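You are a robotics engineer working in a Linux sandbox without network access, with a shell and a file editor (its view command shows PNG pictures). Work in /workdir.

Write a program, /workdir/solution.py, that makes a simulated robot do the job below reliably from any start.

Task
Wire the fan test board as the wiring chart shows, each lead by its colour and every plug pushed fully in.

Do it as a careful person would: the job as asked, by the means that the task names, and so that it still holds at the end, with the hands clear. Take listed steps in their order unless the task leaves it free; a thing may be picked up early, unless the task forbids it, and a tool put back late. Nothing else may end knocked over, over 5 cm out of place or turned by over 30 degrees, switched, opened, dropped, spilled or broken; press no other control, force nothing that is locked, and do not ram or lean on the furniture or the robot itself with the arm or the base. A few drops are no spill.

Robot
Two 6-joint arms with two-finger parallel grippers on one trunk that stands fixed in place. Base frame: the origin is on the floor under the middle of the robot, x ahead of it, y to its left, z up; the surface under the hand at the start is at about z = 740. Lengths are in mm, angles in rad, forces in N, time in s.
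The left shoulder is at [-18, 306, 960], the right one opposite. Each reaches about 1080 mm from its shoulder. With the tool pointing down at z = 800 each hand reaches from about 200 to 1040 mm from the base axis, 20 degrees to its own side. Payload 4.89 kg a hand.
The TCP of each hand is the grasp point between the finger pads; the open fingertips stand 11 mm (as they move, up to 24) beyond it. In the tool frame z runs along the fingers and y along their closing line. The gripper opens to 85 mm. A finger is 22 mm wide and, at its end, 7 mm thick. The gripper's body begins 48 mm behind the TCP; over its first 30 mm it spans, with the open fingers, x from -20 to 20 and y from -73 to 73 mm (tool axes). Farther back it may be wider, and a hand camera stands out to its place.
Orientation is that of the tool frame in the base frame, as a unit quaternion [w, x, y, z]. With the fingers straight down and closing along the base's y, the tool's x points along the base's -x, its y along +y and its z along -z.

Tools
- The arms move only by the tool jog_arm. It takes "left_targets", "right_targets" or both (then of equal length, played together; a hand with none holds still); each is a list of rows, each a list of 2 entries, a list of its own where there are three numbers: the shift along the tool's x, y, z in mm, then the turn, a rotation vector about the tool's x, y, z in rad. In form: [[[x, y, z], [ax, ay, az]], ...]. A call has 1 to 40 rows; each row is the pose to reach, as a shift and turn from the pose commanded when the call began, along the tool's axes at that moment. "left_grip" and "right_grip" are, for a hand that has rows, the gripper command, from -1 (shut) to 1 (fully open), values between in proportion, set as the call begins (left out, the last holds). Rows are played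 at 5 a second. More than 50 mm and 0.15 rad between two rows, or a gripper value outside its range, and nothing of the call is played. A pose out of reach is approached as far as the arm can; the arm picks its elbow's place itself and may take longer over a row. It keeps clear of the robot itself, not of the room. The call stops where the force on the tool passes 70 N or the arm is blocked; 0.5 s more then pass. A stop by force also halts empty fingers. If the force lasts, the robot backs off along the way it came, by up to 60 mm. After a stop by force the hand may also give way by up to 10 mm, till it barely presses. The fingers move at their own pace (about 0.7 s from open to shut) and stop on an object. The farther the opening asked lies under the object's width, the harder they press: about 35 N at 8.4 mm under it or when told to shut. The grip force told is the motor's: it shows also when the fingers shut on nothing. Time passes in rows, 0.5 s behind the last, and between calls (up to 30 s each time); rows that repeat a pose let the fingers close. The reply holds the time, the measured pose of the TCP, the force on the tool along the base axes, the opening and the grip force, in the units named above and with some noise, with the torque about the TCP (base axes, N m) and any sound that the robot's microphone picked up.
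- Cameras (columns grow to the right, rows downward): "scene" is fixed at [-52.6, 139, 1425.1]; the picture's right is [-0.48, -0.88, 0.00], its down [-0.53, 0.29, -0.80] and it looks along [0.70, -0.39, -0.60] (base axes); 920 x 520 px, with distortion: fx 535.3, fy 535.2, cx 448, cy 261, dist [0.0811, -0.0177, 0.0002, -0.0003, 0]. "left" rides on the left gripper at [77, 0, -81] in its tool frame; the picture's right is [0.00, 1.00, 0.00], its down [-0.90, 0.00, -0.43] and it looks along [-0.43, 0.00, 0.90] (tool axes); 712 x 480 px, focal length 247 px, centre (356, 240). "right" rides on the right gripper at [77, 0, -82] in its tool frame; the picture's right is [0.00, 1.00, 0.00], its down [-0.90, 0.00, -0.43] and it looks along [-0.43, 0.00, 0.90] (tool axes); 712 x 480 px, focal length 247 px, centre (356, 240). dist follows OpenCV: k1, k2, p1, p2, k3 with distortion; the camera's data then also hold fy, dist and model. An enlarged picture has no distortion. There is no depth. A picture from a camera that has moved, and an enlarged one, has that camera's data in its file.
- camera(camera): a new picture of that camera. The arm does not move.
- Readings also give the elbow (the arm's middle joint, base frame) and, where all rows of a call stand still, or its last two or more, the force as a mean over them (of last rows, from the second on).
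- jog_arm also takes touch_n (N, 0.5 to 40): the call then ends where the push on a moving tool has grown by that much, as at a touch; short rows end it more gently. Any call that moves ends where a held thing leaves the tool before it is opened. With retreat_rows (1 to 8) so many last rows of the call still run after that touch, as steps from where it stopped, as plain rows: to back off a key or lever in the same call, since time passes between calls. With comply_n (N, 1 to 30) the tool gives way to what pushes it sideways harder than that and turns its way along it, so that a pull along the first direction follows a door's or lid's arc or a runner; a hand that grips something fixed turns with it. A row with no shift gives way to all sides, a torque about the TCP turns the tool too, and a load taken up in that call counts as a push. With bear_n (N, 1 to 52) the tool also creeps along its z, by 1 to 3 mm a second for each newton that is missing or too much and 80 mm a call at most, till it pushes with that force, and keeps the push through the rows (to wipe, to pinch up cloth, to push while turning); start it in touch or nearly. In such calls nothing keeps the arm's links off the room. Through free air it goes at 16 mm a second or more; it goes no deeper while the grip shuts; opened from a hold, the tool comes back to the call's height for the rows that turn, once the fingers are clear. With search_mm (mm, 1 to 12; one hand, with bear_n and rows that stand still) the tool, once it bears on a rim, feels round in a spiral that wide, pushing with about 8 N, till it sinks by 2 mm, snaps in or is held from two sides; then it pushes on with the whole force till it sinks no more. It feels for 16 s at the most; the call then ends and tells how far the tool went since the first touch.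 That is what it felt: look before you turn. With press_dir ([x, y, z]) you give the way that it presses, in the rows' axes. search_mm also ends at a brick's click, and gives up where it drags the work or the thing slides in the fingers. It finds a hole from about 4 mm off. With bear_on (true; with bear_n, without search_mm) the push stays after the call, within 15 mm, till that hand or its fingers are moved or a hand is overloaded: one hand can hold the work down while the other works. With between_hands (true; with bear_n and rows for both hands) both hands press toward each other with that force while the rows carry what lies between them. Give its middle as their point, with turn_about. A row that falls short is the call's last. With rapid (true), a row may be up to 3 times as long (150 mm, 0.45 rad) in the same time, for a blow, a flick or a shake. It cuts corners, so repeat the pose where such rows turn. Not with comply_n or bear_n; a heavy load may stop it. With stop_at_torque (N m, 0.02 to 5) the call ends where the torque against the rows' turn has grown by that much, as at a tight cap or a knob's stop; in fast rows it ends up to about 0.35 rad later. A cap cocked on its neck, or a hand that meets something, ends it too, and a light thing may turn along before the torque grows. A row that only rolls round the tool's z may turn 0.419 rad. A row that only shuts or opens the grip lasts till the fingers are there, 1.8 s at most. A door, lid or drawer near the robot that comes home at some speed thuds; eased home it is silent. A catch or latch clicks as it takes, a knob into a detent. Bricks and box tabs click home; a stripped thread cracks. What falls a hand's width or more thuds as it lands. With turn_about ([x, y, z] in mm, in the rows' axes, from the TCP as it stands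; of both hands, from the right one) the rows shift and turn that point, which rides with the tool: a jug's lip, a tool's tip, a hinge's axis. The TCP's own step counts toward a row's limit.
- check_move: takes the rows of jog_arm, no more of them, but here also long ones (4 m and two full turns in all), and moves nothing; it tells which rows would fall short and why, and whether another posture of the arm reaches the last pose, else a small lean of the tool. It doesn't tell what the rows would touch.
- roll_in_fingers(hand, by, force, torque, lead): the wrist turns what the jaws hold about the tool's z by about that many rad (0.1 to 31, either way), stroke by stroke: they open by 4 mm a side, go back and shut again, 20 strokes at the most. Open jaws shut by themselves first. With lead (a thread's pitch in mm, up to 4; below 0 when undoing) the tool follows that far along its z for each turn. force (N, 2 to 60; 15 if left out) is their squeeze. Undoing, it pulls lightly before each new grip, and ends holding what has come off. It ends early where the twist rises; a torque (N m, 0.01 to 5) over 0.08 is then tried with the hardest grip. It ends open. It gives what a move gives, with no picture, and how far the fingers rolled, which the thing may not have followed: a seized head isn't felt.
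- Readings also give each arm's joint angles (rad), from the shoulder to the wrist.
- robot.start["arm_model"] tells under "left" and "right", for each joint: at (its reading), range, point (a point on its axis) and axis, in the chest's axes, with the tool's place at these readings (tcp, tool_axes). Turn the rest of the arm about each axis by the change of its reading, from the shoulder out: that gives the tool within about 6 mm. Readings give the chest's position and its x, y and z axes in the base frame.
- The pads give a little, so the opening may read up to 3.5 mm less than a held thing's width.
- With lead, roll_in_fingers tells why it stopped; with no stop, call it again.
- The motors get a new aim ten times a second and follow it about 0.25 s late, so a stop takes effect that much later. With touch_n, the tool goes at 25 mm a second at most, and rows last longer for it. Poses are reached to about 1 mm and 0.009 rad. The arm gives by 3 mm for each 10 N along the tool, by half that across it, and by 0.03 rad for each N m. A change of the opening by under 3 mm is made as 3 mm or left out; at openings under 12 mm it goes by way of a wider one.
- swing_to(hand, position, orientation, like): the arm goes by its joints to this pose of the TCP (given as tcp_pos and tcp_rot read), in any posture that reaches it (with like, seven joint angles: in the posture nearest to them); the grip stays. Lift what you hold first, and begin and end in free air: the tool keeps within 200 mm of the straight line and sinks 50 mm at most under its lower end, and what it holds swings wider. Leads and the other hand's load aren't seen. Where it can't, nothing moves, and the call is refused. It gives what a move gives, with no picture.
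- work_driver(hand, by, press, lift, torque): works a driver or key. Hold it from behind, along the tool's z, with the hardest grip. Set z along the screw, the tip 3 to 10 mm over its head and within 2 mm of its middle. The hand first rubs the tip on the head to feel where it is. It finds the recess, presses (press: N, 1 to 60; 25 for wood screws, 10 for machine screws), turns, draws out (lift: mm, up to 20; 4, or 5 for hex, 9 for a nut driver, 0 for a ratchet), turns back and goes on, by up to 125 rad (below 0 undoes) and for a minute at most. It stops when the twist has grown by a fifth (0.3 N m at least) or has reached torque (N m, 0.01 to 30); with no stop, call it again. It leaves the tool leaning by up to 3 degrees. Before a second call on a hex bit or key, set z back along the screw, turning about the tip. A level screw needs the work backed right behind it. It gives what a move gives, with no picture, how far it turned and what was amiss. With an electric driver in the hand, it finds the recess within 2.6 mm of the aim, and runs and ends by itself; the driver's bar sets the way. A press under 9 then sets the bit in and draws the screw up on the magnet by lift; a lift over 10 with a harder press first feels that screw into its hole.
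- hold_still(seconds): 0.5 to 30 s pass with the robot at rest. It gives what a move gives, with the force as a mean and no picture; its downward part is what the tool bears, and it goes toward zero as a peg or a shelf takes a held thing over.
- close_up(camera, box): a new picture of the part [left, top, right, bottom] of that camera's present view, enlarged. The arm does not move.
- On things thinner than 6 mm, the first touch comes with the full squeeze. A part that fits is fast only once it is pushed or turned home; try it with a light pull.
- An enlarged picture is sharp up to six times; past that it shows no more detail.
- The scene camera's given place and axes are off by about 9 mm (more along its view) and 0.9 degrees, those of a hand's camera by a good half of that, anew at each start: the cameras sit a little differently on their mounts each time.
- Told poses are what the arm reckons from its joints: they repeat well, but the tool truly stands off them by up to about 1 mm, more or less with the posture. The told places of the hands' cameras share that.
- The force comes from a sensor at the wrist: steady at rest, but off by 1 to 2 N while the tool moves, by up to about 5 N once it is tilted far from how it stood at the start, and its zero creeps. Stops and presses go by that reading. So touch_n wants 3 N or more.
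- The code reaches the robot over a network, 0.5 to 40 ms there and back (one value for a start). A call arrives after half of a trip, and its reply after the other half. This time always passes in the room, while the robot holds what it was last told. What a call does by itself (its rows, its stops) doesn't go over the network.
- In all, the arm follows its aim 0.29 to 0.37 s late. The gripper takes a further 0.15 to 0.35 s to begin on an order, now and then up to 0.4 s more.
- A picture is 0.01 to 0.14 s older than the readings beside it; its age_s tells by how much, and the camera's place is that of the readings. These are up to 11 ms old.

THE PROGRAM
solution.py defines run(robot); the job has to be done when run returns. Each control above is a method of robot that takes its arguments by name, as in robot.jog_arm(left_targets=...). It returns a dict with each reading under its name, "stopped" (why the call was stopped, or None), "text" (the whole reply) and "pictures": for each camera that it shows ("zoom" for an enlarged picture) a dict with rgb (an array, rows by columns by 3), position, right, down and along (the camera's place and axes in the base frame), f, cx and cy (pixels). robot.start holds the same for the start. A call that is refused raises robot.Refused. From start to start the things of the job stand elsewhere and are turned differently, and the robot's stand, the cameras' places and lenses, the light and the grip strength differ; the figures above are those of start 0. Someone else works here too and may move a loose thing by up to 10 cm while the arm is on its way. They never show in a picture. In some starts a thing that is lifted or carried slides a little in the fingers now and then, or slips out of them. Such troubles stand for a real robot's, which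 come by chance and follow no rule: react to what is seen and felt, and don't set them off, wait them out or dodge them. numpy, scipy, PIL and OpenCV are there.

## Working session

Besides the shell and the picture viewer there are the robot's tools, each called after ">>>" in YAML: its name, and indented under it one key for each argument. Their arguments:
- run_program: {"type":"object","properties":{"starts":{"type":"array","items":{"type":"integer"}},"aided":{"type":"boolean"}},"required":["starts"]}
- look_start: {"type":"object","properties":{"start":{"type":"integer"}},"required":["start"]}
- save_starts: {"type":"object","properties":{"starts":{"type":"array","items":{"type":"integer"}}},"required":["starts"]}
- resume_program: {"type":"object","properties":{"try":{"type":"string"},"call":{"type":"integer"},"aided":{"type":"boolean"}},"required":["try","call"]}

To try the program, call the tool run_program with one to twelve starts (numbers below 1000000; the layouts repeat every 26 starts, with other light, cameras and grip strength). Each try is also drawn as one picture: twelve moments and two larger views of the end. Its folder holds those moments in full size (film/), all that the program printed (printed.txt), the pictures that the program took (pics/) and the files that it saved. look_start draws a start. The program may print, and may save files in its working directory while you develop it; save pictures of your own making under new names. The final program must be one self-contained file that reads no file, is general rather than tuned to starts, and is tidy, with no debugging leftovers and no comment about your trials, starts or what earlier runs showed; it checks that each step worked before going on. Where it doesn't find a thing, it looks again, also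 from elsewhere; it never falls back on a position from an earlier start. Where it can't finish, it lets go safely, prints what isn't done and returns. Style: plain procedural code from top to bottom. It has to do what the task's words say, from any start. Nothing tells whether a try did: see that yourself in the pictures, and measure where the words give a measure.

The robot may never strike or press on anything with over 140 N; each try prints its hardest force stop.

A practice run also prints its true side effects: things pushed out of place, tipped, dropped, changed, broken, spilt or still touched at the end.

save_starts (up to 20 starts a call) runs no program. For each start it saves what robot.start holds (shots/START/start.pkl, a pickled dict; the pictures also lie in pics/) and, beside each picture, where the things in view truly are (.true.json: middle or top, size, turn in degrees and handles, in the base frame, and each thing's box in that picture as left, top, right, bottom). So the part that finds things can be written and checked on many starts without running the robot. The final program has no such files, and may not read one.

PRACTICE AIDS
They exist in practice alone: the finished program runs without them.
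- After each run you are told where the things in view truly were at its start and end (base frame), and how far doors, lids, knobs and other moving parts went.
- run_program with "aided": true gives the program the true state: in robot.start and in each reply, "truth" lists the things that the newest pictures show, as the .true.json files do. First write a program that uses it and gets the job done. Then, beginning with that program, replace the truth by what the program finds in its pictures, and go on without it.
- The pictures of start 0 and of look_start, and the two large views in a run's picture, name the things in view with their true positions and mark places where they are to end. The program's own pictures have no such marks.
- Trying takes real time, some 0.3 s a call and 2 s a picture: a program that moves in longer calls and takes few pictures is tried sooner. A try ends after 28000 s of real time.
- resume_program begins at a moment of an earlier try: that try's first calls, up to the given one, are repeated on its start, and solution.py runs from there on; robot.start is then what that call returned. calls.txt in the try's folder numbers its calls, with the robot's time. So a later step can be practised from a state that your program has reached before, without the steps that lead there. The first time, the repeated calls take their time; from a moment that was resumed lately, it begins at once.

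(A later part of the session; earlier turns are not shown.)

```bash
cd /workdir && cat src/e_act.py
```

```text
# ---------------------------------------------------------------- taking hold

def hand_at(corner, rotation, height):
    """The pose that has the fingers' lowest corner over this place, at this height."""
    lowest = [np.copysign(FINGER_HALF_WIDTH, -rotation[2, 0]), 0, FINGER_REACH]
    return frame(np.array([*corner, height]) - rotation @ lowest, rotation)


def footprint(pose, opening):
    """Places on the bench that the open fingers come down on, or have between them."""
    half = opening / 2 + FINGER_THICKNESS + 1
    x, y = np.meshgrid(np.arange(-13, 14.0), np.arange(-half, half + 0.1))
    end = apply(pose, np.stack([x, y, np.full_like(x, FINGER_REACH)], -1))
    return (end - pose[:3, 2] * np.maximum(8 - end[..., 2:], 0) / -pose[2, 2])[..., :2]


def backed_off(pose, by):
    return shifted(pose, -by * pose[:3, 2])


def above(pose):
    """Where the hand begins to come down to a pose by the bench."""
    return shifted(backed_off(pose, 60), [0, 0, 25])


def come_down(job, pose, opening, landing=None):
    """Lower the open fingers to a pose by the bench, or to a landing from which they slide on to it.

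    Returns whether nothing was in their way.
    """
    first = pose if landing is None else landing
    if not travel(job, above(first), backed_off(first, 35), opening=opening):
        return False
    short = 0
    if not move(job, first, step=5, touch_n=3.5):
        here = tool_pose(job)
        move(job, shifted(here, [0, 0, 1]))
        short = here[2, 3] - first[2, 3] + 1
    if short > 5.5:
        return False
    return np.allclose(first, pose) or move(job, shifted(pose, [0, 0, short]), step=5, touch_n=14)


def shut(job):
    """Shut the fingers. Returns the width of what they hold."""
    move(job, opening=0, settle=3)
    return opening_of(job)


def let_go(job, opening=20):
    """Open the fingers a little and draw the hand back along them."""
    move(job, opening=opening, settle=2)
    move(job, backed_off(tool_pose(job), 60), step=25)


def set_down(job, level):
    """Lower the hand to this level, or till something touches, and leave what it holds there."""
    here = tool_pose(job)
    move(job, shifted(here, [0, 0, level - here[2, 3]]), step=5, touch_n=4)
    let_go(job)


# ---------------------------------------------------------------- plugging in

def plug_grip(at, heading, hold, back=13.5, opening=PLUG_WIDTH):
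    """The hand on a lying plug, held in the attitude that it would have on one that points at the board."""
    height = 1 + abs(hold[2, 1]) * (opening / 2 + FINGER_THICKNESS)
    return hand_at(at - back * forward(heading)[:2], turn("z", heading) @ hold, height)


def tip_in_tool(grip, at, heading):
    """Where the pin's tip is in the tool's frame once the fingers have centred and squared the plug."""
    lean = np.arcsin(abs(grip[2, 1]))
    tip = [*(at + PIN_TIP * forward(heading)[:2]), (np.cos(lean) + np.sin(lean)) * PLUG_WIDTH / 2]
    return apply(np.linalg.inv(grip), tip) * [1, 0, 1]


def pin_at(place, tip, rotation):
    """The pose in this attitude that has the held plug's tip at this place."""
    return frame(place - rotation @ tip, rotation)


def carry_poses(grip, tip, socket, rotation, withdrawal):
    """The hand's way from the grip, up and over the seated plugs, to just before the socket."""
    u = SOCKETS[socket]
    free = shifted(grip, withdrawal)
    start = apply(free, tip)
    lifted = shifted(free, [0, 0, CARRY_Z - start[2]])
    places = [[u + np.clip(start[0] - u, -40, 40), -40, CARRY_Z],
              [u, -PIN_GAP - 2, CARRY_Z - 8], [u, -PIN_GAP, SOCKET_Z]]
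    return [free, lifted, shifted(lifted, [0, min(-75 - free[1, 3], 0), 0]),
            *(pin_at(place, tip, rotation) for place in places)]


def approaches(job, colour, plug):
    """Ways to get the fingers round this plug without catching anything else, the best first.

    Where a cord crosses the plug, they land behind it and push the cord ahead as they slide up.
    The plug is then withdrawn from under whatever hangs over it, before it is lifted.
    """
    plan = job.bench
    along, aside = np.meshgrid(np.arange(-65, PIN_TIP + 3), np.arange(-20, 21.0), indexing="ij")
    offsets = np.stack([aside, along], -1) @ turn("z", plug.heading)[:2, :2].T
    places, aside = plug.at + offsets, np.abs(aside)
    beside = (outside_plug(offsets, plug.heading, plug.slant) > 2.5) & (aside > 6)
    others = read_map(plan, clutter_map(plan, colour, plug), places)
    own = read_map(plan, plan.masks[colour], places) * beside
    bodies = read_map(plan, cv2.morphologyEx(any_lead(plan), cv2.MORPH_OPEN, np.ones((7, 7))), places)
    across = others * (aside < 5) + own * (aside < 11)
    level = np.dstack([places, np.full_like(along, SOCKET_Z)])[:, 14:-14]
    roofed = along[((across + others * (aside < 7)).sum(1) > 2.5)
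                   | (clearance(level, 0, in_the_way(job)) < 3), 0]

    def under_hand(back, opening):
        return (np.abs(along + back - 9) < 14) & (aside < opening / 2 + FINGER_THICKNESS + 1)

    found = []
    for back, opening, slide in product((13.5, 17, 11, 9), (24, 18), (0, 14, 26, 38)):
        grip, landing = under_hand(back, opening), under_hand(back + slide, opening)
        if (across[landing].sum() < 15 and (bodies * beside)[grip | landing].sum() < 15
                and (not slide or across[grip].sum() > 5)):
            brushed = (np.maximum(own, others) * np.where(aside < opening / 2 + 4, 1, 0.3))[landing].sum()
            cost = (min(brushed / 20, np.sqrt(brushed / 20)) + abs(back - 13.5) / 20
                    + 0.2 * (opening < 24) + 0.6 * bool(slide) + slide / 100)
            first = roofed[roofed > 5 - back - slide].min(initial=PIN_TIP + 5)
            found.append((cost, back, opening, slide, max(PIN_TIP + 5 - first, slide and slide + 15)))
    return sorted(found)


def grip_options(job, colour, plug, socket):
    """Ways to take this plug to this socket."""
    options = []
    for (trouble, back, opening, slide, withdraw), tilt, lean, flip in product(
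            approaches(job, colour, plug)[:3], TILTS, LEANS, FLIPS):
        upright = attitude(0, tilt, flip)
        grip = plug_grip(plug.at, plug.heading, turn("y", lean) @ upright, back)
        landing = plug_grip(plug.at, plug.heading, turn("y", lean) @ upright, back + slide, opening)
        tip = tip_in_tool(grip, plug.at, plug.heading)
        withdrawal = [0, 0, 4 if withdraw else 18] - withdraw * forward(plug.heading)
        for roll in ROLLS:
            rotation = turn("y", roll) @ upright
            way = carry_poses(grip, tip, socket, rotation, withdrawal)
            poses = [above(landing), grip, *way[1:], shifted(way[-1], [0, PIN_GAP + PIN_LENGTH, 0])]
            options.append(option(
                trouble + abs(tilt - TILTS[0]) + abs(roll) + 2.5 * abs(lean) + 0.1 * flip, poses,
                plug=plug, socket=socket, trouble=trouble, landing=landing, grip=grip,
                opening=opening, withdrawal=withdrawal, upright=upright, rotation=rotation))
    return options


def press(job, by):
    """Aim this much farther into the board. Returns how far the hand really went."""
    before = tool_pose(job)[1, 3]
    move(job, shifted(np.linalg.inv(job.arm.board) @ job.arm.aim, [0, by, 0]), step=4, settle=1)
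    return tool_pose(job)[1, 3] - before


def ease_off(job):
    move(job, tool_pose(job))


def press_till_snap(job, mouth):
    """Push the held plug on, step by step. Returns whether it snapped home.

    A plug that jams askew, once the hand has passed the level at which its pin enters the
    socket's mouth, is let go for a moment, so that the socket can straighten it.
    """
    limits = [24, 32, PUSH_LIMIT]
    for _ in range(20):
        if job.snapped or opening_of(job) < 6:
            break
        if -tool_force(job)[1] > limits[0]:
            limits.pop(0)
            depth = tool_pose(job)[1, 3] - mouth
            if not limits or depth > PIN_LENGTH + 3:
                break
            if depth > 4.5:
                ease_off(job)
                move(job, opening=16, settle=2)
                move(job, shifted(tool_pose(job), [0, min(6.5 - depth, 0), 0]))
                shut(job)
        press(job, 4)
    ease_off(job)
    return job.snapped


def push_home(job):
    """Bring the held plug into the socket before it, feeling for the hole if it meets the rim.

    A hole that turns up far from its place means that the plug has tipped in the fingers, so
    it is not let go. How far a seated plug drew the hand aside refines the board's place.
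    """
    job.snapped = False
    start = tool_pose(job)
    mouth = start[1, 3] + PIN_GAP
    move(job, shifted(start, [0, PIN_GAP + PIN_LENGTH + 4, 0]), step=3, touch_n=4)
    if not job.snapped and press(job, 8) < 2.5 and tool_pose(job)[1, 3] < mouth + 7:
        ease_off(job)
        move(job, settle=9, bear_n=12, search_mm=6, press_dir=tool_pose(job)[1, :3].tolist())
        job.arm.aim = measured_pose(job.reading, job.arm.name)
        if "sank" not in job.reading["text"] and not job.snapped:
            return False
        if np.linalg.norm((tool_pose(job) - start)[[0, 2], 3]) > 4:
            mouth = np.inf
    if press_till_snap(job, mouth):
        drawn = np.clip(tool_pose(job)[0, 3] - start[0, 3], -2, 2)
        job.arm.board = job.arm.board @ board_frame(drawn / 2, 0, 0, 0)
    return job.snapped


def lay_aside(job, colour, choice, tip):
    """Lay the held plug down where it is easy to pick up again."""
    here = tool_pose(job)
    pin = apply(here, tip)
    raised = shifted(here, [0, min(-40 - pin[1], 0), CARRY_Z - pin[2]])
    options = []
    for cost, spot, heading in spots_for(job, colour, choice.plug, SLEEVE_END):
        place = np.array([*spot, PLUG_WIDTH / 2 + 1]) + PIN_TIP * forward(heading)
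        laid = pin_at(place, tip, turn("z", heading) @ choice.upright)
        options.append(option(cost, [raised, shifted(laid, [0, 0, CARRY_Z - 7]), laid], dbg=("aside", 0, spot, heading)))
    laying = confirmed(job, options)
    *way, laid = laying.poses if laying else (raised, shifted(choice.grip, [0, 0, CARRY_Z]), choice.grip)
    move(job, *way, step=10, touch_n=PULL_LIMIT)
    set_down(job, laid[2, 3])


def plug_in(job, colour, choice):
    """Pick a plug up and push it into its socket, or else lay it aside. Returns whether it was picked up.

    A plug that would tow its lead's other end far along the row is only laid aside, which
    opens the loop, so that the other end can be seated first.
    """
    reached = come_down(job, choice.grip, choice.opening, choice.landing)
    if not reached or abs(shut(job) - PLUG_WIDTH) > 1.5:
        job.failed.append(choice.grip)
        let_go(job, choice.opening)
        return False
    grip = tool_pose(job)
    tip = tip_in_tool(grip, choice.plug.at, choice.plug.heading)
    way = carry_poses(grip, tip, choice.socket, choice.rotation, choice.withdrawal)
    towing = any(abs(other.at[0] - SOCKETS[choice.socket]) > CORD_LENGTH - 20
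                 and np.linalg.norm(other.at - choice.plug.at) < 90
                 for other in other_plugs(job, colour, choice.plug))
    if move(job, *way[:2 if towing else None], step=10, touch_n=PULL_LIMIT) and not towing:
        if push_home(job):
            job.seated.add(choice.socket)
        else:
            move(job, way[-1], step=5)
    if choice.socket in job.seated or opening_of(job) < 2:
        let_go(job)
    else:
        lay_aside(job, colour, choice, tip)
    return True


def seat_options(socket, out):
    """Ways to take hold of a plug that stands so far out of this socket, and to push it home."""
    options = []
    for tilt, flip, roll in product(TILTS, FLIPS, ROLLS):
        hold = attitude(0, tilt, flip)
        tip = tip_in_tool(plug_grip(np.zeros(2), 0, hold), np.zeros(2), 0)
        home = pin_at([SOCKETS[socket], PIN_LENGTH, SOCKET_Z], tip, turn("y", roll) @ hold)
        grip = shifted(home, [0, -out, 0])
        options.append(option(abs(tilt - TILTS[0]) + abs(roll) + 0.1 * flip, [above(grip), grip, home]))
    return options


def press_again(job, socket, out):
    """Take hold of a plug that stands out of its socket and push it home."""
    choice = confirmed(job, seat_options(socket, out))
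    if choice is None:
        return False
    job.snapped = False
    if come_down(job, choice.poses[1], 20) and abs(shut(job) - PLUG_WIDTH) < 5:
        press_till_snap(job, choice.poses[2][1, 3] - PIN_LENGTH)
    let_go(job)
    return job.snapped


# ---------------------------------------------------------------- moving a lead by its cord

def heading_of(way):
    return np.arctan2(-way[..., 0], way[..., 1])


def seats_of(job, colour):
    """Where this lead's cord leaves its seated plugs, seen from above."""
    return [np.array([SOCKETS[socket], SLEEVE_END - BODY_HALF])
            for socket in CHART[colour] if socket in job.seated]


def other_plugs(job, colour, plug):
    return [other for other in job.bench.plugs[colour] if other is not plug]


def loose_cords(job, colour):
    """The cord from each loose plug on, as places, headings and lengths from that plug's sleeve.

    Where no plug is to be seen, the cord is followed from its seated end, or else from its far bend.
    """
    plan = job.bench
    cords = [[(*point, 5 * k + 5) for k, point in enumerate(cord_of(plan, colour, plug))]
             for plug in plan.plugs[colour]]
    if cords:
        return cords
    length = CORD_LENGTH
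    for seat in seats_of(job, colour):
        starts = [seat + [du, -10] - 46 * slant_at(plan, seat - [0, 30]) for du in (0, -6, 6)]
        cords = [max((trace_cord(plan, colour, start, 0.0) for start in starts), key=len)]
    for bend in np.argwhere(cv2.blur(plan.masks[colour], (9, 9)) > 0.35)[:0 if cords else 1]:
        cords = [trace_cord(plan, colour, plan.corner + bend[::-1], way) for way in (-1.6, 1.6)]
        length = CORD_LENGTH / 2
    return [[(at, heading + np.pi, length - 5 * k) for k, (at, heading) in enumerate(cord)
             if 40 < length - 5 * k < 240][::-1] for cord in cords]


def pinch_options(job, colour):
    """Ways to pinch the cord, the closer behind a loose plug the better."""
    plan = job.bench
    others = clutter_map(plan, colour)
    options = []
    for cord, plug in zip(loose_cords(job, colour), plan.plugs[colour] or [None, None]):
        for k in range(2, len(cord), 2):
            at, heading, length = cord[k]
            if at[1] < BENCH_D[0] + 10 or length > CORD_LENGTH * 0.6:
                break
            stretch = np.array([point[0] for point in cord[max(k - 7, 0):k + 8]]) - plan.corner
            own = cv2.polylines(np.zeros_like(others), [stretch.round().astype(np.int32)], False, 1, 11)
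            clutter = np.maximum(others, plan.masks[colour] * (1 - own))
            chord = cord[0][0] - at + 20 * forward(cord[0][1])[:2]
            at = at - 4 * slant_at(plan, at)
            for skew, tilt in product((0, 0.6, -0.6), (0.1, 0.4, -0.4, 0.7, -0.7, 0.95, -0.95)):
                corner = at - np.sign(tilt) * (2 + 8 * (abs(tilt) < 0.2)) * forward(heading + skew)[:2]
                poses = [hand_at(corner, attitude(heading + skew, tilt, flip), -1.0) for flip in FLIPS]
                opening = 24 if skew else 18
                caught = read_map(plan, clutter, footprint(poses[0], opening)).sum()
                cost = caught / 15 + length / 100 + 0.6 * abs(tilt) + abs(skew)
                options += [option(cost, [above(pose), pose], at=at, plug=plug, length=length,
                                   opening=opening, heading=heading_of(chord)) for pose in poses]
    return options


def room_map(job, colour):
    """How far each place of the bench lies from the other leads, and from this one's hanging end."""
    plan = job.bench
    free = ((clutter_map(plan, colour) < 0.5) & plan.known).astype(np.uint8)
    for seat in seats_of(job, colour):
        cv2.polylines(free, [(seat - plan.corner - [[0, 0], [0, 150]]).astype(np.int32)], False, 0, 4)
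    return cv2.distanceTransform(free, cv2.DIST_L2, 3)


def spot_costs(job, colour, room, tracks):
    """How ill it suits a plug to come along these tracks and lie at their ends."""
    u, d = tracks[:, -1].T
    gaps = read_map(job.bench, room, tracks)
    grazing = (np.maximum(1 - gaps[:, 1:] / 14, 0) * np.linalg.norm(np.diff(tracks, axis=1), axis=2)).sum(1)
    middle = np.mean(span(colour))
    costs = (np.maximum(32 - gaps[:, -1], 0) / 6 + np.maximum(70 - gaps[:, -1], 0) / 100 + grazing / 25
             + np.maximum(np.abs(d + 165) - 75, 0) / 25 + np.abs(u - middle) / 500)
    for seat in seats_of(job, colour):
        costs += np.maximum(80 - (u - seat[0]) * np.sign(middle - seat[0]), 0) / 80
    return costs


def reach_costs(job, spots, headings):
    """How awkward it would be to pick plugs up that lie like this."""
    grips = [plug_grip(spot, heading, attitude(0, TILTS[0], flip))
             for spot, heading in zip(spots, headings) for flip in FLIPS]
    return np.minimum(strain(job.arm, grips, in_the_way(job))[0].reshape(-1, 2).min(1), 3)


def trail(plug, length, start, ends):
    """A plug's track and last heading, as its cord is drawn from one place to each of the ends.

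    While the cord lies in a loop, the plug starts off backward along it.
    """
    apart = np.linalg.norm(plug.at - start)
    length = max(1.05 * apart, 0.75 * length)
    pull = np.linalg.norm(ends - plug.at, axis=1, keepdims=True) - length
    backward = -np.clip(0.4 * pull, 0, length - apart) * forward(plug.heading)[:2]
    track = [plug.at + part * backward for part in (0, 0.5, 1)]
    for part in np.linspace(0.05, 1, 20):
        hand = start + part * (ends - start)
        gap = track[-1] - hand
        track.append(hand + gap * length / np.maximum(np.linalg.norm(gap, axis=1, keepdims=True), length))
    return np.stack(track, 1), np.where(pull[:, 0] > 10, heading_of(gap), plug.heading)


def overhang(places, others, length):
    """The cost of how near to the bench's edge so much cord would bulge between two places."""
    slack = np.sqrt(np.maximum((length + 30) ** 2 - ((places - others) ** 2).sum(-1), 0))
    return np.maximum(INNER_D - (places[..., 1] + others[..., 1] - slack) / 2, 0) / 30


def within_cord(job, colour, ends, length):
    """Which of these places a point of the cord can be taken to, this far behind a loose plug."""
    allowed = ((ends >= [BENCH_U[0] + 30, INNER_D]) & (ends < [BENCH_U[1] - 30, -75])).all(1)
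    for seat in seats_of(job, colour):
        allowed &= np.linalg.norm(ends - seat, axis=1) < CORD_LENGTH - max(length, 0) - 45
    return allowed


def dragging_options(job, colour, pinch):
    """Ways to draw a lead over the bench by its cord, with its loose plugs trailing."""
    ends = np.array(list(product(range(-150, 651, 20), range(INNER_D, -119, 15))), float)
    ends = ends[within_cord(job, colour, ends, pinch.length) & (np.linalg.norm(ends - pinch.at, axis=1) > 30)]
    if not len(ends):
        return []
    near = pinch.plug or SimpleNamespace(at=pinch.at + (pinch.length + 15) * forward(pinch.heading)[:2],
                                         heading=pinch.heading)
    plugs = [near, *other_plugs(job, colour, near), near][:len(open_sockets(job, colour))]
    room = room_map(job, colour)
    trails = [trail(plug, length, pinch.at, ends)
              for plug, length in zip(plugs, (pinch.length, CORD_LENGTH - pinch.length))]
    costs = 0.7 + np.linalg.norm(ends - pinch.at, axis=1) / 250
    spins = 0
    for plug, (track, headings) in zip(plugs, trails):
        idle = np.linalg.norm(track[:, -1] - plug.at, axis=1) < 20
        costs += spot_costs(job, colour, room, track) + 2 * idle / len(plugs)
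        spins = spins + ~idle * wrap(headings - heading_of(plug.at - pinch.at)) / len(plugs)
    if len(plugs) == 2:
        first, second = (track[:, -1] for track, _ in trails)
        costs += (np.maximum(32 - np.linalg.norm(first - second, axis=1), 0) / 8
                  + overhang(ends, second, CORD_LENGTH - pinch.length))
    best = np.argsort(costs)[:150]
    costs[best] += np.mean([reach_costs(job, track[best, -1], ways[best]) for track, ways in trails], 0)
    options = []
    for k, part in product(sorted(best, key=costs.__getitem__)[:50], (1, 0.5, 0)):
        spin = turn("z", part * spins[k])
        drawn = frame([*ends[k], 0] - spin @ [*pinch.at, 0], spin) @ pinch.poses[1]
        lift = [0, 0, min(10 + pinch.length / 4, 40)]
        options.append(option(
            pinch.cost + costs[k] + 0.3 * (1 - part) * abs(spins[k]),
            [*pinch.poses, shifted(pinch.poses[1], lift), shifted(drawn, lift), shifted(drawn, [0, 0, 8])],
            opening=pinch.opening, dbg=("drag", pinch.length, trails[0][0][k, -1], trails[0][1][k])))
    return options


def spots_for(job, colour, plug, length):
    """Where a plug may be laid that is held this far behind its sleeve, and which way pointing.

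    The best come first, with their costs: they open the cord's loop and leave it on the bench.
    """
    others = other_plugs(job, colour, plug)
    seats = [SimpleNamespace(at=seat, heading=0.0) for seat in seats_of(job, colour)]
    anchor = [*seats, *others, plug][0]
    u, d, skews = (grid.ravel() for grid in np.meshgrid(
        np.arange(-100, 621, 20.0), np.arange(-270, -89, 20.0), [0, 0.5, -0.5, 1, -1]))
    spots = np.stack([u, d], 1)
    headings = heading_of(spots - anchor.at + 170 * forward(anchor.heading)[:2]) + skews
    ways = np.stack([-np.sin(headings), np.cos(headings)], 1)
    reach = length - SLEEVE_END
    ends = spots - reach * ways
    room = room_map(job, colour)
    tracks = spots[:, None] - ways[:, None] * np.linspace(reach + 25, 0, 8)[:, None]
    costs = (spot_costs(job, colour, room, tracks) + 0.4 * np.abs(skews)
             + np.linalg.norm(spots - plug.at, axis=1) / 400 + 0.1 * np.abs(wrap(headings - plug.heading)))
    trails = [trail(other, CORD_LENGTH - length, plug.at, ends) for other in others]
    if not seats:
        rest = trails[0][0][:, -1] if trails else plug.at
        side = np.sign(plug.at[0] - anchor.at[0]) or np.sign(u - anchor.at[0])
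        costs += (np.maximum(80 - side * (u - anchor.at[0]), 0) / 20 + overhang(spots, rest, CORD_LENGTH)
                  + sum(spot_costs(job, colour, room, track) for track, _ in trails))
    allowed = within_cord(job, colour, ends, length)
    best = [k for k in np.argsort(costs) if allowed[k]][:400]
    for track, facing in [(tracks, headings), *trails] if best else ():
        costs[best] += reach_costs(job, track[best, -1], facing[best])
    return [(costs[k], spots[k], headings[k]) for k in sorted(best, key=costs.__getitem__)[:40]]


def laying_options(job, colour, pinch):
    """Ways to lift a cord close behind a plug till that hangs free, and to lay it out again elsewhere."""
    if pinch.plug is None or pinch.length > 70:
        return []
    reach = pinch.length - SLEEVE_END
    grip = pinch.poses[1]
    options = []
    for cost, spot, heading in spots_for(job, colour, pinch.plug, pinch.length):
        way = forward(heading)
        spin = turn("z", heading - pinch.heading)
        laid = frame([*spot, 0] - reach * way - spin @ [*pinch.at, 0], spin) @ grip
        hung = shifted(laid, max(reach - 20, 15) * way + [0, 0, reach + 45])
        poses = [*pinch.poses, shifted(grip, [0, 0, reach + 45]), hung,
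                 shifted(laid, 15 * way + [0, 0, 12]), shifted(laid, [0, 0, 8])]
        options.append(option(pinch.cost + cost, poses, opening=pinch.opening,
                              dbg=("lift", pinch.length, spot, heading)))
    return options


def spread_out(pinches):
    """The best few pinches that differ in their place or in the hand's attitude."""
    kept = []
    for pinch in pinches:
        if len(kept) < 6 and all(np.abs((pinch.poses[0] - other.poses[0])[:3] / [1, 1, 1, 30]).max() > 1
                                 for other in kept):
            kept.append(pinch)
    return kept


def lay_out(job, colour):
    """Move a lead by its cord, so that a loose plug comes to lie clear of the others and in reach."""
    pinch = easiest(job, pinch_options(job, colour))
    if pinch is None:
        return
    places = np.array([pinch.at, *(plug.at for plug in job.bench.plugs[colour])])
    look_closer(job, (places.min(0) + places.max(0)) / 2, np.ptp(places, axis=0).max() / 2 + 50)
    options = []
    for pinch in spread_out(feasible(job, pinch_options(job, colour))):
        options += laying_options(job, colour, pinch) + dragging_options(job, colour, pinch)
    choice = confirmed(job, options)
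    if choice is None:
        return
    _, grip, *way = choice.poses
    width = shut(job) if come_down(job, grip, choice.opening) else np.inf
    if not 0.3 < width < 5.5:
        job.failed += [grip] * 4
    if width < 5.5:
        move(job, *way, step=10, touch_n=PULL_LIMIT)
        set_down(job, grip[2, 3] + 5)
    else:
        let_go(job)
```

```bash
cd /workdir && cat src/f_run.py
```

```text
# ---------------------------------------------------------------- the job

def open_sockets(job, colour):
    return sorted((socket for socket in CHART[colour] if socket not in job.seated), key=SOCKETS.get)


def span(colour):
    return sorted(SOCKETS[socket] for socket in CHART[colour])


def check_row(job, sockets):
    """Look down on these sockets: note which hold their plug, and push home any that stands out."""
    colours = {socket: colour for colour in CHART for socket in CHART[colour]}
    plan = empty_map((-70, 580), (-130, 30), SOCKET_Z)
    standing_out = {}
    for first, last in ((-20, 175), (175, 365), (365, 530)):
        group = [socket for socket in sockets if first < SOCKETS[socket] < last]
        if group and overlook(job, np.array([(first + last) / 2, -40, SOCKET_Z]), 330, [0], [0]):
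            scan(job, plan, (first - 30, last + 30), (-110, 10), OBSTACLES)
            standing_out |= {socket: plug_stands_out(plan, colours[socket], socket) for socket in group}
    for socket, out in standing_out.items():
        if out is None:
            home = socket in job.seated and not looks_empty(job, socket)
        else:
            job.seated.discard(socket)
            home = out < 3 or press_again(job, socket, out)
        job.seated = job.seated | {socket} if home else job.seated - {socket}


def look_for(job, colour):
    """If a loose plug of this lead is missing from the map, look for it from elsewhere."""
    places = [(u, -90) for u in span(colour)] + [(-100, -20), (610, -20), (250, -130), (0, -250),
                                                 (250, -260), (520, -250)]
    ends = [cord[0][0] for cord in loose_cords(job, colour) if cord]
    for at in ends + places[:2 if ends else None]:
        if len(job.bench.plugs[colour]) == len(open_sockets(job, colour)):
            return
        look_closer(job, at, 150)
    if len(job.bench.plugs[colour]) < len(open_sockets(job, colour)):
        check_row(job, open_sockets(job, colour))


def plugging_options(job, colour):
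    """Ways to seat one of this lead's loose plugs.

    The two ends stay uncrossed, and the one goes first that opens the cord's loop on its way:
    that leaves the other end lying where it is.
    """
    sockets = open_sockets(job, colour)
    plugs = sorted(job.bench.plugs[colour], key=lambda plug: plug.at[0])
    options = []
    for (rank, plug), socket in product(enumerate(plugs), sockets):
        extra = 0
        if len(plugs) == 2:
            opened = (SOCKETS[socket] - plugs[1 - rank].at[0]) * (1 if rank else -1)
            extra = 1.5 * (socket != sockets[rank]) + max(210 - opened, (opened - 210) / 3) / 100
        for choice in grip_options(job, colour, plug, socket):
            choice.cost += extra
            options.append(choice)
    return options


def seat_one(job, colour):
    """Take a plug of this lead to its socket. Returns whether it was picked up, or None if none can be."""
    choice = easiest(job, plugging_options(job, colour))
    if choice is None:
        return None
    look_closer(job, choice.plug.at - 25 * forward(choice.plug.heading)[:2])
    near = [plug for plug in job.bench.plugs[colour] if np.linalg.norm(plug.at - choice.plug.at) < 25]
    if not near:
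        return False
    plug = min(near, key=lambda plug: np.linalg.norm(plug.at - choice.plug.at))
    choice = confirmed(job, grip_options(job, colour, plug, choice.socket))
    return choice and plug_in(job, colour, choice)


def hanging_line(colour):
    """Points along the line, seen from above, in which this lead's cord will hang once it is wired."""
    first, last = span(colour)
    middle = (first + last) / 2
    depth = 65 + np.sqrt(max(137 ** 2 - (middle - first - 25) ** 2, 0))
    corners = [(first, 0), (first + 3, -65), (middle - 20, -depth),
               (middle + 20, -depth), (last - 3, -65), (last, 0)]
    return np.concatenate([np.linspace(a, b, 30) for a, b in zip(corners, corners[1:])])


def hindrance(job, earlier, later):
    """How much it hinders the wiring of one lead that another is wired before it."""
    def gap(place):
        return np.linalg.norm(hanging_line(earlier) - place, axis=1).min()

    covers = sum(np.clip((34 - gap(plug.at)) / 14, 0, 1) for plug in job.bench.plugs[later])
    bars = any(gap([SOCKETS[socket], -50]) < 20 for socket in open_sockets(job, later))
    encloses = span(earlier)[0] < span(later)[0] < span(earlier)[1]
    interrupts = len(open_sockets(job, later)) < len(open_sockets(job, earlier))
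    needs_room = np.ptp(span(earlier)) > CORD_LENGTH * 0.8
    return covers + 3 * bars + 0.15 * encloses + 0.8 * needs_room + 20 * interrupts


def next_lead(job, colours):
    """Which of these leads to go on with: one that hinders the others little and can be picked up."""
    hindrances = {pair: hindrance(job, *pair) for pair in permutations(colours, 2)}
    costs = dict.fromkeys(colours, np.inf)
    for order in permutations(colours):
        costs[order[0]] = min(costs[order[0]], sum(map(hindrances.get, combinations(order, 2))))
    leads = [colour for colour in sorted(costs, key=costs.get) if costs[colour] < min(costs.values()) + 1.5]
    for colour in leads:
        choice = easiest(job, plugging_options(job, colour))
        if choice and choice.trouble < 1.3:
            return colour
    return leads[0]


def wire_leads(job):
    """Seat plug after plug. A lead is laid out anew if it can't be picked up, or after two setbacks."""
    attempts, setbacks = dict.fromkeys(CHART, 0), dict.fromkeys(CHART, 0)
    while colours := [colour for colour in CHART if open_sockets(job, colour) and attempts[colour] < ATTEMPTS]:
        survey(job)
        colour = next_lead(job, colours)
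        look_for(job, colour)
        attempts[colour] += 1 if any(loose_cords(job, colour)) else ATTEMPTS / 2
        picked = seat_one(job, colour) if setbacks[colour] < 2 else None
        setbacks[colour] = setbacks[colour] + 1 if picked is False else 0
        if picked is None and open_sockets(job, colour):
            lay_out(job, colour)


def run(robot):
    job = SimpleNamespace(robot=robot, reading=robot.start, arm=None, bench=None,
                          seated=set(), failed=[], snapped=False)
    if not find_board(job):
        print("Not done: the test board was not found, so no lead is wired.")
        return
    for _ in range(ROUNDS):
        wire_leads(job)
        check_row(job, SOCKETS)
        if len(job.seated) == len(SOCKETS):
            break
    park(job)
    missing = [f"{colour} in {socket}" for colour in CHART for socket in open_sockets(job, colour)]
    print("Not done: no plug " + ", ".join(missing) + "." if missing else "All 14 plugs are seated.")
```

```bash
cd /workdir && cat src/b_arm.py src/c_cam.py
```

```text
# ---------------------------------------------------------------- the arms' reach

def make_arm(start, name):
    model = start["arm_model"][name]
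    moving = [k for k, (low, high) in enumerate(model["range"]) if high > low]
    chest = np.array(start["chest position"], float)
    tool = measured_pose(start, name)
    camera = camera_pose(start["pictures"][name])
    return SimpleNamespace(
        name=name, moving=moving,
        rest=np.array(model["at"])[moving],
        limits=np.array(model["range"])[moving],
        pivots=np.array(model["point"])[moving] + chest,
        axes=np.array(model["axis"])[moving],
        rest_tool=frame(np.array(model["tcp"]) + chest, np.array(model["tool_axes"]).T),
        aim=tool, mount=np.linalg.inv(tool) @ camera, camera_fix=np.eye(4),
        board=None)


def measured_pose(reading, name):
    w, x, y, z = reading[name + "_tcp_rot"]
    return frame(reading[name + "_tcp_pos"], Rotation.from_quat([x, y, z, w]).as_matrix())


def arm_shape(arm, joints):
    """For rows of joint angles: the joints' pivots and axes, the TCP and the tool's axes."""
    rotation = np.tile(np.eye(3), (len(joints), 1, 1))
    offset = np.zeros((len(joints), 3))
    pivots, axes = [], []
    for pivot, axis, angle in zip(arm.pivots, arm.axes, (joints - arm.rest).T):
        pivots.append(rotation @ pivot + offset)
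        axes.append(rotation @ axis)
        rotation = rotation @ Rotation.from_rotvec(angle[:, None] * axis).as_matrix()
        offset = pivots[-1] - rotation @ pivot
    tcp = rotation @ arm.rest_tool[:3, 3] + offset
    return np.stack(pivots, 1), np.stack(axes, 1), tcp, rotation @ arm.rest_tool[:3, :3]


def bearing(arm, poses):
    """The direction from the arm's foot to the TCP, and the hand's yaw, in the base frame."""
    out = poses[..., :2, 3] - arm.pivots[0, :2]
    return np.arctan2(out[..., 1], out[..., 0]), np.arctan2(-poses[..., 1, 0], -poses[..., 0, 0])


def solve_joints(arm, poses):
    """Joint angles for base-frame poses, in the arm's own posture, and which were reached."""
    way, yaw = bearing(arm, poses)
    rest_way, rest_yaw = bearing(arm, arm.rest_tool)
    joints = np.tile(arm.rest, (len(poses), 1))
    joints[:, 0] += (way - rest_way) * arm.axes[0, 2]
    joints[:, 5] += wrap(yaw - rest_yaw - way + rest_way) * np.sign(arm.axes[5, 2])
    for _ in range(25):
        pivots, axes, tcp, rotation = arm_shape(arm, joints)
        twist = Rotation.from_matrix(poses[:, :3, :3] @ rotation.transpose(0, 2, 1)).as_rotvec()
        error = np.hstack([(poses[:, :3, 3] - tcp) / 400, twist])
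        if np.abs(error).max() < 5e-4:
            break
        jacobian = np.concatenate([np.cross(axes, tcp[:, None] - pivots) / 400, axes], 2)
        normal = jacobian @ jacobian.transpose(0, 2, 1) + 1e-4 * np.eye(6)
        step = np.linalg.solve(normal, jacobian @ error[..., None])[..., 0]
        joints += step / np.maximum(1, np.abs(step).max(1, keepdims=True) / 0.4)
        joints[:, 2] = np.maximum(joints[:, 2], 0.1)
    joints[:, 5] = wrap(joints[:, 5])
    inside = (joints > arm.limits[:, 0] + 0.08) & (joints < arm.limits[:, 1] - 0.08)
    return joints, (np.abs(error).max(1) < 2e-3) & inside.all(1)


def hand_spheres(opening=22.0):
    """Spheres (x, y, z, radius) in the tool frame that cover the hand and its camera."""
    pad = opening / 2
    fingers = [[x, side * y, z, r] for side in (-1, 1) for x, y, z, r in (
        (-7.5, pad + 3.5, 20, 3.5), (7.5, pad + 3.5, 20, 3.5), (-7.5, pad + 3.5, 5, 3.5),
        (0, pad + 7, 5, 7), (0, pad + 7, -8, 9), (-8, pad + 12, -24, 11), (8, pad + 12, -24, 11),
        (0, pad + 28, -40, 17), (0, 50, -62, 20), (0, 20, -62, 20))]
    body = [[0, 0, -105, 40], [0, 0, -150, 40], [0, 0, -195, 42], [0, 0, -242, 58],
            [55, 0, -115, 15], [86, 0, -98, 27]]
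    return np.array(fingers + body, float)


def clearance(centres, radii, boxes):
    """The least gap between spheres (..., n, 3) and boxes."""
    centres = centres[..., None, :]
    outside = np.maximum(np.maximum(boxes[:, 0::2] - centres, centres - boxes[:, 1::2]), 0)
    return (np.linalg.norm(outside, axis=-1).min(-1) - radii).min(-1)


def gap_to(arm, poses, joints, boxes):
    """How far the hand and the links keep from the boxes and the bench at each board-frame pose."""
    pivots = apply(np.linalg.inv(arm.board), arm_shape(arm, joints)[0])
    links = np.stack([pivots[:, k] + part * (pivots[:, k + 1] - pivots[:, k])
                      for k in (2, 3, 4) for part in (0.3, 0.6, 0.85, 1)], 1)
    spheres = hand_spheres()
    centres = spheres[:, :3] @ poses[:, :3, :3].transpose(0, 2, 1) + poses[:, None, :3, 3]
    over_bench = (centres[..., 2] - spheres[:, 3])[:, spheres[:, 2] < -30].min(1)
    return np.min([clearance(links, 68.0, boxes), links[..., 2].min(1) - 80,
                   clearance(centres, spheres[:, 3], boxes), over_bench - 15], 0)


def strain(arm, poses, boxes=OBSTACLES):
    """How awkward each board-frame pose is (inf if out of reach or not clear), and its joint angles."""
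    poses = np.array(poses)
    joints, reached = solve_joints(arm, arm.board @ poses)
    elbow = joints[:, 2]
    wrist_out = np.linalg.norm(arm_shape(arm, joints)[0][:, 5, :2] - arm.pivots[0, :2], axis=1)
    cost = 2 * np.maximum(0.7 - elbow, 0) + np.maximum(380 - wrist_out, 0) / 100
    good = reached & (gap_to(arm, poses, joints, boxes) > 1.5) & (elbow > 0.3) & (wrist_out > 240)
    return np.where(good, cost, np.inf), joints


# ---------------------------------------------------------------- moving

def tool_pose(job):
    """Where the hand is, in the board's frame."""
    return np.linalg.inv(job.arm.board) @ measured_pose(job.reading, job.arm.name)


def tool_force(job):
    return job.arm.board[:3, :3].T @ job.reading[job.arm.name + "_contact_force"]


def opening_of(job):
    return job.reading[job.arm.name + "_opening"]


def line(arm, start, end, step):
    """Base-frame poses from start to end, turning the way round that the wrist allows."""
    spin = wrap(bearing(arm, end)[1] - bearing(arm, start)[1])
    if abs(spin) > 0.5:
        first, last = solve_joints(arm, np.array([start, end]))[0]
        by_joints = (last - first)[[0, 5]] @ arm.axes[[0, 5], 2]
        spin = by_joints + wrap(spin - by_joints)
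    lean = Rotation.from_matrix(start[:3, :3].T @ turn("z", -spin) @ end[:3, :3]).as_rotvec()
    shift = end[:3, 3] - start[:3, 3]
    count = int(max(np.linalg.norm(shift) / step, (abs(spin) + np.linalg.norm(lean)) / 0.14)) + 1
    return [frame(start[:3, 3] + part * shift,
                  turn("z", part * spin) @ start[:3, :3]
                  @ Rotation.from_rotvec(part * lean).as_matrix())
            for part in np.arange(1, count + 1) / count]


def rows_from(start, poses):
    """Poses as the robot's rows. Their turns run on past half a turn."""
    rows, last = [], np.zeros(3)
    for step in np.linalg.inv(start) @ poses:
        twist = Rotation.from_matrix(step[:3, :3]).as_rotvec()
        if twist @ last < -1:
            twist *= 1 - 2 * np.pi / np.linalg.norm(twist)
        rows.append([step[:3, 3].tolist(), twist.tolist()])
        last = twist
    return rows


def path(arm, targets, step):
    poses = [arm.aim]
    for target in targets:
        poses += line(arm, poses[-1], arm.board @ target, step)
    return poses[1:]


def route(arm, target):
    """Board-frame poses from here to a target, with the joints turning evenly.

    Such a way stays in reach. It is arched as far as is needed to pass over the board and the leads.
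    """
    first, last = solve_joints(arm, np.array([arm.aim, arm.board @ target]))[0]
    parts = np.linspace(0, 1, 400)[:, None]
    boxes = np.array([*OBSTACLES, [*BENCH_U, *BENCH_D, 0, 70]])
    ways = []
    for arch in (0, 0.08, 0.16, 0.3):
        joints = first + parts * (last - first) - arch * np.sin(np.pi * parts) * [0, 1, 0, 0, 0, 0]
        poses = np.linalg.inv(arm.board) @ np.array(list(map(frame, *arm_shape(arm, joints)[2:])))
        gaps = gap_to(arm, poses[::7], joints[::7], boxes)
        ways.append((min(gaps.min() + 2 - min(gaps[0], gaps[-1], 25), 0), poses))
        if ways[-1][0] == 0:
            break
    poses = max(ways, key=lambda way: way[0])[1]
    steps = np.linalg.inv(poses[:-1]) @ poses[1:]
    effort = np.cumsum(np.maximum(np.linalg.norm(steps[:, :3, 3], axis=1) / 41,
                                  Rotation.from_matrix(steps[:, :3, :3]).magnitude() / 0.12))
    return [*poses[np.searchsorted(effort, np.arange(1, effort[-1]))], target]


def move(job, *targets, step=45.0, opening=None, settle=0, **options):
    """Take the hand through board-frame poses. Returns whether it went all the way."""
    arm = job.arm
    poses = path(arm, targets, step) or [arm.aim]
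    poses += [poses[-1]] * settle
    if opening is not None:
        options[arm.name + "_grip"] = 2 * opening / FULL_OPENING - 1
    while poses:
        rows = rows_from(arm.aim, poses[:40])
        count = next((k for k, row in enumerate(rows) if np.linalg.norm(row[1]) > 2.8), len(rows))
        job.reading = job.robot.jog_arm(**{arm.name + "_targets": rows[:count]}, **options)
        job.snapped |= "snap" in job.reading["text"]
        here = measured_pose(job.reading, arm.name)
        if job.reading["stopped"] or "out of reach" in job.reading["text"]:
            arm.aim = here
            return False
        arm.aim, poses = poses[count - 1], poses[count:]
    off = np.linalg.inv(arm.aim) @ here
    unloaded = np.linalg.norm(tool_force(job)) < 4.5
    if unloaded and (np.linalg.norm(off[:3, 3]) > 1.2 or np.abs(off[:3, :3] - np.eye(3)).max() > 0.01):
        arm.aim = here
    return True


def option(cost, poses, **details):
    """A way of doing something: what it costs and the poses that the hand must take."""
    return SimpleNamespace(cost=cost, poses=poses, **details)


def feasible(job, options):
    """The options that the arm can carry out without winding its wrist round, easiest first."""
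    if not options:
        return []
    poses = np.concatenate([choice.poses for choice in options])
    strains, joints = map(np.concatenate, zip(*(strain(job.arm, poses[k:k + 500], in_the_way(job))
                                                for k in range(0, len(poses), 500))))
    starts = np.cumsum([0] + [len(choice.poses) for choice in options[:-1]])
    winding = np.maximum.reduceat(joints[:, 5], starts) - np.minimum.reduceat(joints[:, 5], starts)
    for failed in job.failed:
        strains += 0.5 * (np.abs((poses - failed)[:, :3] / [0.2, 0.2, 0.2, 8]).max((1, 2)) < 1)
    costs = np.maximum.reduceat(strains, starts) + [choice.cost for choice in options]
    return [SimpleNamespace(**{**vars(options[k]), "cost": costs[k]})
            for k in np.argsort(costs, kind="stable") if np.isfinite(costs[k]) and winding[k] < 3.5]


def easiest(job, options):
    return next(iter(feasible(job, options)), None)


def confirmed(job, options):
    """The easiest of these options whose whole way the robot too says that it can go."""
    arm = job.arm
    options = feasible(job, options)
    for choice in options[:6] + options[6::10][:6]:
        poses = path(arm, [*route(arm, choice.poses[0]), *choice.poses[1:]], 45)
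        rows = rows_from(arm.aim, poses[::-1 - len(poses) // 40][::-1])
        if "every row is in reach" in job.robot.check_move(**{arm.name + "_targets": rows})["text"]:
            return choice
    return None


def travel(job, target, *then, **options):
    """Take the empty hand clear of the leads, on to a pose, and from there through further ones."""
    here = np.linalg.inv(job.arm.board) @ job.arm.aim
    if here[2, 3] < 95:
        move(job, shifted(here, [0, 0, 100 - here[2, 3]]))
    return move(job, *route(job.arm, target), *then, settle=1, **options)


def park(job):
    """Lift the hand out of the way, to a spot by its shoulder that is clear of the wall."""
    foot = job.arm.pivots[0]
    spots = [np.linalg.inv(job.arm.board) @ frame([foot[0] + 280, foot[1] * part, foot[2] + 440],
                                                  attitude(-np.pi / 2)) for part in (1.0, 0.85, 0.7)]
    return travel(job, next((spot for spot in spots if spot[1, 3] < 170), spots[-1]))

# ---------------------------------------------------------------- pictures

def camera_pose(picture):
    return frame(picture["position"],
                 np.column_stack([picture["right"], picture["down"], picture["along"]]))


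def as_view(picture, pose):
    """A picture with its camera's pose in the frame that it will be asked about."""
    return SimpleNamespace(
        rgb=picture["rgb"], told=camera_pose(picture), pose=pose, f=picture["f"],
        centre=np.array([picture["cx"], picture["cy"]]) - 0.5, dist=picture.get("dist"))


def project(view, points):
    local = apply(np.linalg.inv(view.pose), points)
    flat = local[..., :2] / np.maximum(local[..., 2:], 1.0)
    if view.dist is not None:
        r2 = np.minimum((flat ** 2).sum(-1, keepdims=True), 2.0)
        flat = flat * (1 + view.dist[0] * r2 + view.dist[1] * r2 ** 2)
    return view.centre + view.f * flat


def on_plane(view, pixels, axis, level):
    """Where the pixels' rays meet the plane at which this coordinate has this level."""
    flat = (np.asarray(pixels, float) - view.centre) / view.f
    rays = np.concatenate([flat, np.ones_like(flat[..., :1])], -1) @ view.pose[:3, :3].T
    eye = view.pose[:3, 3]
    return eye + rays * (level - eye[axis]) / rays[..., axis:axis + 1]


def sample(view, points):
    """The picture's colours at a two-dimensional array of points, and which are in the picture."""
    pixels = project(view, points).astype(np.float32)
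    height, width = view.rgb.shape[:2]
    seen = ((pixels >= 0) & (pixels <= [width - 1, height - 1])).all(-1)
    colours = cv2.remap(view.rgb, pixels, None, cv2.INTER_LINEAR, borderMode=cv2.BORDER_REPLICATE)
    return colours.astype(np.float32), seen


def look(job, points):
    """A picture from the hand, enlarged to just hold these board-frame points."""
    arm = job.arm
    whole = as_view(job.robot.start["pictures"][arm.name], tool_pose(job) @ arm.mount @ arm.camera_fix)
    size = np.array(PICTURE_SIZE)
    pixels = np.clip(project(whole, points), 0, size)
    low, high = pixels.min(0), pixels.max(0)
    extent = size * np.clip(((high - low) / size).max(), 1 / 6, 1)
    corner = np.clip((low + high - extent) / 2, 0, size - extent)
    box = [int(round(v)) for v in (*corner, *(corner + extent))]
    picture = job.robot.close_up(camera=arm.name, box=box)["pictures"]["zoom"]
    return as_view(picture, np.linalg.inv(arm.board) @ camera_pose(picture) @ arm.camera_fix)


def peaks(score, least, apart):
    """Row, column (to a fraction of a pixel) and value of each local maximum, best first."""
    top = (score == cv2.dilate(score, np.ones((apart, apart), np.uint8))) & (score > least)
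    found = []
    for i, j in np.argwhere(top[1:-1, 1:-1]) + 1:
        fine = [(a - c) / (2 * min(a - 2 * b + c, -1e-9))
                for a, b, c in (score[i - 1:i + 2, j], score[i, j - 1:j + 2])]
        found.append((i + fine[0], j + fine[1], score[i, j]))
    return sorted(found, key=lambda peak: -peak[2])


# ---------------------------------------------------------------- finding the board

def board_marks():
    """Points on the board, and how light each looks: 1 white, 0 grey, -1 black."""
    marks = [(u, d, LID_Z, 1) for u in (-12, 8, 95, 115) for d in (10, 24)]
    marks += [(u, 10, LID_Z, 1) for u in (460, 475, 490, 505, 522)]
    marks += [(u, d, LID_Z, 0) for u in (145, 205) for d in (10, 35, 60)]
    marks += [(u, d, LID_Z, -0.7) for u in (235, 255, 275, 410, 432) for d in (6, 16)]
    marks += [(u, 35, LID_Z + 9, -1) for u in (45, 51, 57)]
    marks += [(u, 35, LID_Z + 17, -1) for u in (485, 491, 497)]
    marks += [(u, -25, 0, 0) for u in (-10, 50, 110, 240, 330, 420, 490)]
    return np.array(marks, float)


def board_guesses(pictures):
    """Likely poses of the board, best first: its pattern of lids round the red button."""
    marks = board_marks()
    expected = marks[:, 3] - marks[:, 3].mean()
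    button = np.array([175.0, 35.0, LID_Z + 4])
    yaws = np.radians(np.arange(0, 360, 1.0))
    around = np.einsum("yij,mj->ymi", turn("z", yaws), marks[:, :3] - button)
    guesses = []
    for picture in pictures:
        view = as_view(picture, camera_pose(picture))
        x, y = np.meshgrid(np.arange(0, 1400, 3.0), np.arange(-900, 900, 3.0))
        level = np.stack([x, y, np.full_like(x, BENCH_Z + button[2])], -1)
        rgb, seen = sample(view, level)
        red = seen * np.clip((rgb[..., 0] - rgb[..., 1:].max(-1)) / (rgb[..., 0] + 30) - 0.2, 0, 0.2) * 5
        red = red.astype(np.float32)
        spot = cv2.GaussianBlur(red, (0, 0), 2) - 2 * cv2.blur(red, (23, 23))
        for i, j, redness in peaks(spot, 0.2, 9)[:25]:
            centre = level[int(round(i)), int(round(j))]
            rgb, seen = sample(view, centre + around)
            light = np.log(rgb.mean(-1) + 25)
            light = np.where(seen, light - light.mean(1, keepdims=True), 0)
            match = light @ expected / np.linalg.norm(expected) / np.sqrt((light ** 2).sum(1) + 0.5)
            k = match.argmax()
            origin = centre - turn("z", yaws[k]) @ button
            guesses.append((match[k] + 0.3 * redness, board_frame(*origin, yaws[k])))
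    support = [score + 0.3 * sum(other for other, near in guesses if other > 0.7 and near is not pose
                                 and np.abs(apply(near, ROW) - apply(pose, ROW)).max() < 50)
               for score, pose in guesses]
    return [guesses[k][1] for k in np.argsort(support)[::-1] if support[k] > 0.7]


def find_rings(view, u_from, u_to, z_range, least=0.8):
    """Pixels of the sockets' brass rings in this part of the board's face."""
    scale = 3
    u, z = np.meshgrid(np.arange(u_from - 10, u_to + 10, 1 / scale),
                       np.arange(SOCKET_Z - z_range - 10, SOCKET_Z + z_range + 10, 1 / scale))
    rgb, seen = sample(view, np.stack([u, np.zeros_like(u), z], -1))
    brass = (rgb[..., :2].mean(-1) - rgb[..., 2]) / (rgb.mean(-1) + 20)
    radius = np.hypot(*np.mgrid[-10 * scale:10 * scale + 1, -10 * scale:10 * scale + 1]) / scale
    ring = cv2.GaussianBlur(((radius > 2.5) & (radius < 7)).astype(np.float32), (0, 0), 1.5)
    score = cv2.matchTemplate(brass, ring, cv2.TM_CCOEFF_NORMED)
    whole = cv2.erode(seen.astype(np.uint8), np.ones((16 * scale, 16 * scale), np.uint8))
    score *= whole[10 * scale:-10 * scale, 10 * scale:-10 * scale]
    centres = [[u_from + j / scale, 0, SOCKET_Z - z_range + i / scale]
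               for i, j, _ in peaks(score, least, 12 * scale)]
    return project(view, np.reshape(centres, (-1, 3)))


def match_row(points):
    """The shift and turn that lays the row of sockets on these points, or None if unclear."""
    flat = points[:, 0] + 1j * points[:, 1]
    fits = []
    for a in flat:
        for b in flat[flat.real > a.real + 100]:
            for first in ROW[:, 0]:
                for last in ROW[np.abs((ROW[:, 0] - first) / abs(b - a) - 1) < 0.07, 0]:
                    along = (b - a) / (last - first)
                    origin = a - first * along
                    miss = np.abs(origin + along * ROW[:, :1] - flat).min(1)
                    fits.append((np.maximum(1 - (miss / 6) ** 2, 0).sum(), origin, along))
    if not fits:
        return None
    score, origin, along = max(fits, key=lambda fit: fit[0])
    rival = max([fit[0] for fit in fits if abs(fit[1] - origin) > 20], default=0)
    if score < 6 or score < rival + 0.8:
        return None
    yaw = np.angle(along)
    origin += 254 * (along - np.exp(1j * yaw))
    return board_frame(origin.real, origin.imag, 0, yaw)


def viewpoint(target, distance, heading, tilt):
    """The pose from which the hand's camera has the target just above the fingertips."""
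    rotation = attitude(heading, tilt)
    return frame(np.array(target, float) - rotation @ (
        np.array([77, 0, -81]) + distance * np.array([-0.4, 0, 0.917])), rotation)


def sight_row(job):
    """Look at the row from well above the bench and move the board's frame onto it."""
    arm = job.arm
    for distance, heading in ((330, 0), (330, 0.3), (330, -0.3), (400, 0)):
        poses = [viewpoint([u, 0, SOCKET_Z], distance, heading, 0.35) for u in (254, 320, 190, 390, 460)]
        costs = strain(arm, poses)[0] + 0.1 * np.arange(len(poses))
        if np.isinf(costs.min()):
            continue
        travel(job, poses[costs.argmin()], opening=22)
        view = look(job, [[-60, 0, SOCKET_Z], [570, 0, SOCKET_Z]])
        correction = match_row(on_plane(view, find_rings(view, -80, 590, 50, 0.65), 2, SOCKET_Z))
        if correction is not None:
            arm.board = arm.board @ correction
            return True
    return False


def fit_camera(arm, sightings):
    """Fit the camera's true place on its hand, and the board's, to the rings that were seen."""
    board = arm.board

    def unpack(v):
        return (frame(v[:3], Rotation.from_rotvec(v[3:6] / 100).as_matrix()),
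                board @ board_frame(*v[6:9], v[9] / 100))

    def misses(v):
        fix, placed = unpack(v)
        terms = [v[:3] / 6, v[3:6] / 0.8, [(placed[2, 3] - BENCH_Z) / 1.0]]
        for view, sockets, pixels in sightings:
            view.pose = np.linalg.inv(placed) @ view.told @ fix
            depth = apply(np.linalg.inv(view.pose), sockets)[:, 2:]
            terms.append(((project(view, sockets) - pixels) * depth / view.f / 0.6).ravel())
        return np.concatenate(terms)

    start = np.r_[arm.camera_fix[:3, 3],
                  Rotation.from_matrix(arm.camera_fix[:3, :3]).as_rotvec() * 100, np.zeros(4)]
    arm.camera_fix, arm.board = unpack(least_squares(misses, start, loss="soft_l1", f_scale=2).x)


def calibrate(job):
    """See the sockets from several sides, to learn how the camera sits on the hand."""
    arm = job.arm
    sightings = []
    for distance, heading, tilt in ((300, 0, 0.3), (240, 0.7, 0.35), (210, 0, 0.7),
                                    (240, -0.7, 0.35), (215, 0, 0.05)):
        places = np.arange(90, 500, 40)
        poses = [viewpoint([u, 0, SOCKET_Z], distance, heading, tilt) for u in places]
        costs = strain(arm, poses)[0] + np.abs(places - 290) / 500
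        if np.isinf(costs.min()):
            continue
        u = places[costs.argmin()]
        travel(job, poses[costs.argmin()], opening=22)
        view = look(job, [[u - 150, 0, SOCKET_Z], [u + 150, 0, SOCKET_Z]])
        pixels = find_rings(view, -20, 530, 14)
        gaps = np.linalg.norm(on_plane(view, pixels, 1, 0)[:, None] - ROW, axis=-1)
        good = gaps.min(1, initial=99) < 14
        if good.sum() >= 3:
            sightings.append((view, ROW[gaps[good].argmin(1)], pixels[good]))
            fit_camera(arm, sightings)
    return len(sightings) >= 3


def find_board(job):
    """Find the board, park the arm that reaches it less well and calibrate the other one."""
    arms = [make_arm(job.robot.start, name) for name in HANDS]
    pictures = list(job.robot.start["pictures"].values())
    middle = [viewpoint([u, 0, SOCKET_Z], 330, 0, 0.35) for u in (100, 254)]
    for _ in range(3):
        for guess in board_guesses(pictures)[:2]:
            for arm in arms:
                arm.board = guess
            working, job.arm = sorted(arms, key=lambda arm: np.minimum(strain(arm, middle)[0], 9).sum())
            parked = park(job)
            job.arm = working
            if parked and sight_row(job) and calibrate(job):
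                return True
        for job.arm in arms:
            job.arm.board = np.eye(4)
            move(job, shifted(job.arm.aim, [0, 0, 60]))
        pictures = [job.robot.camera(camera=name)["pictures"][name] for name in ("scene", *HANDS)]
    return False
```

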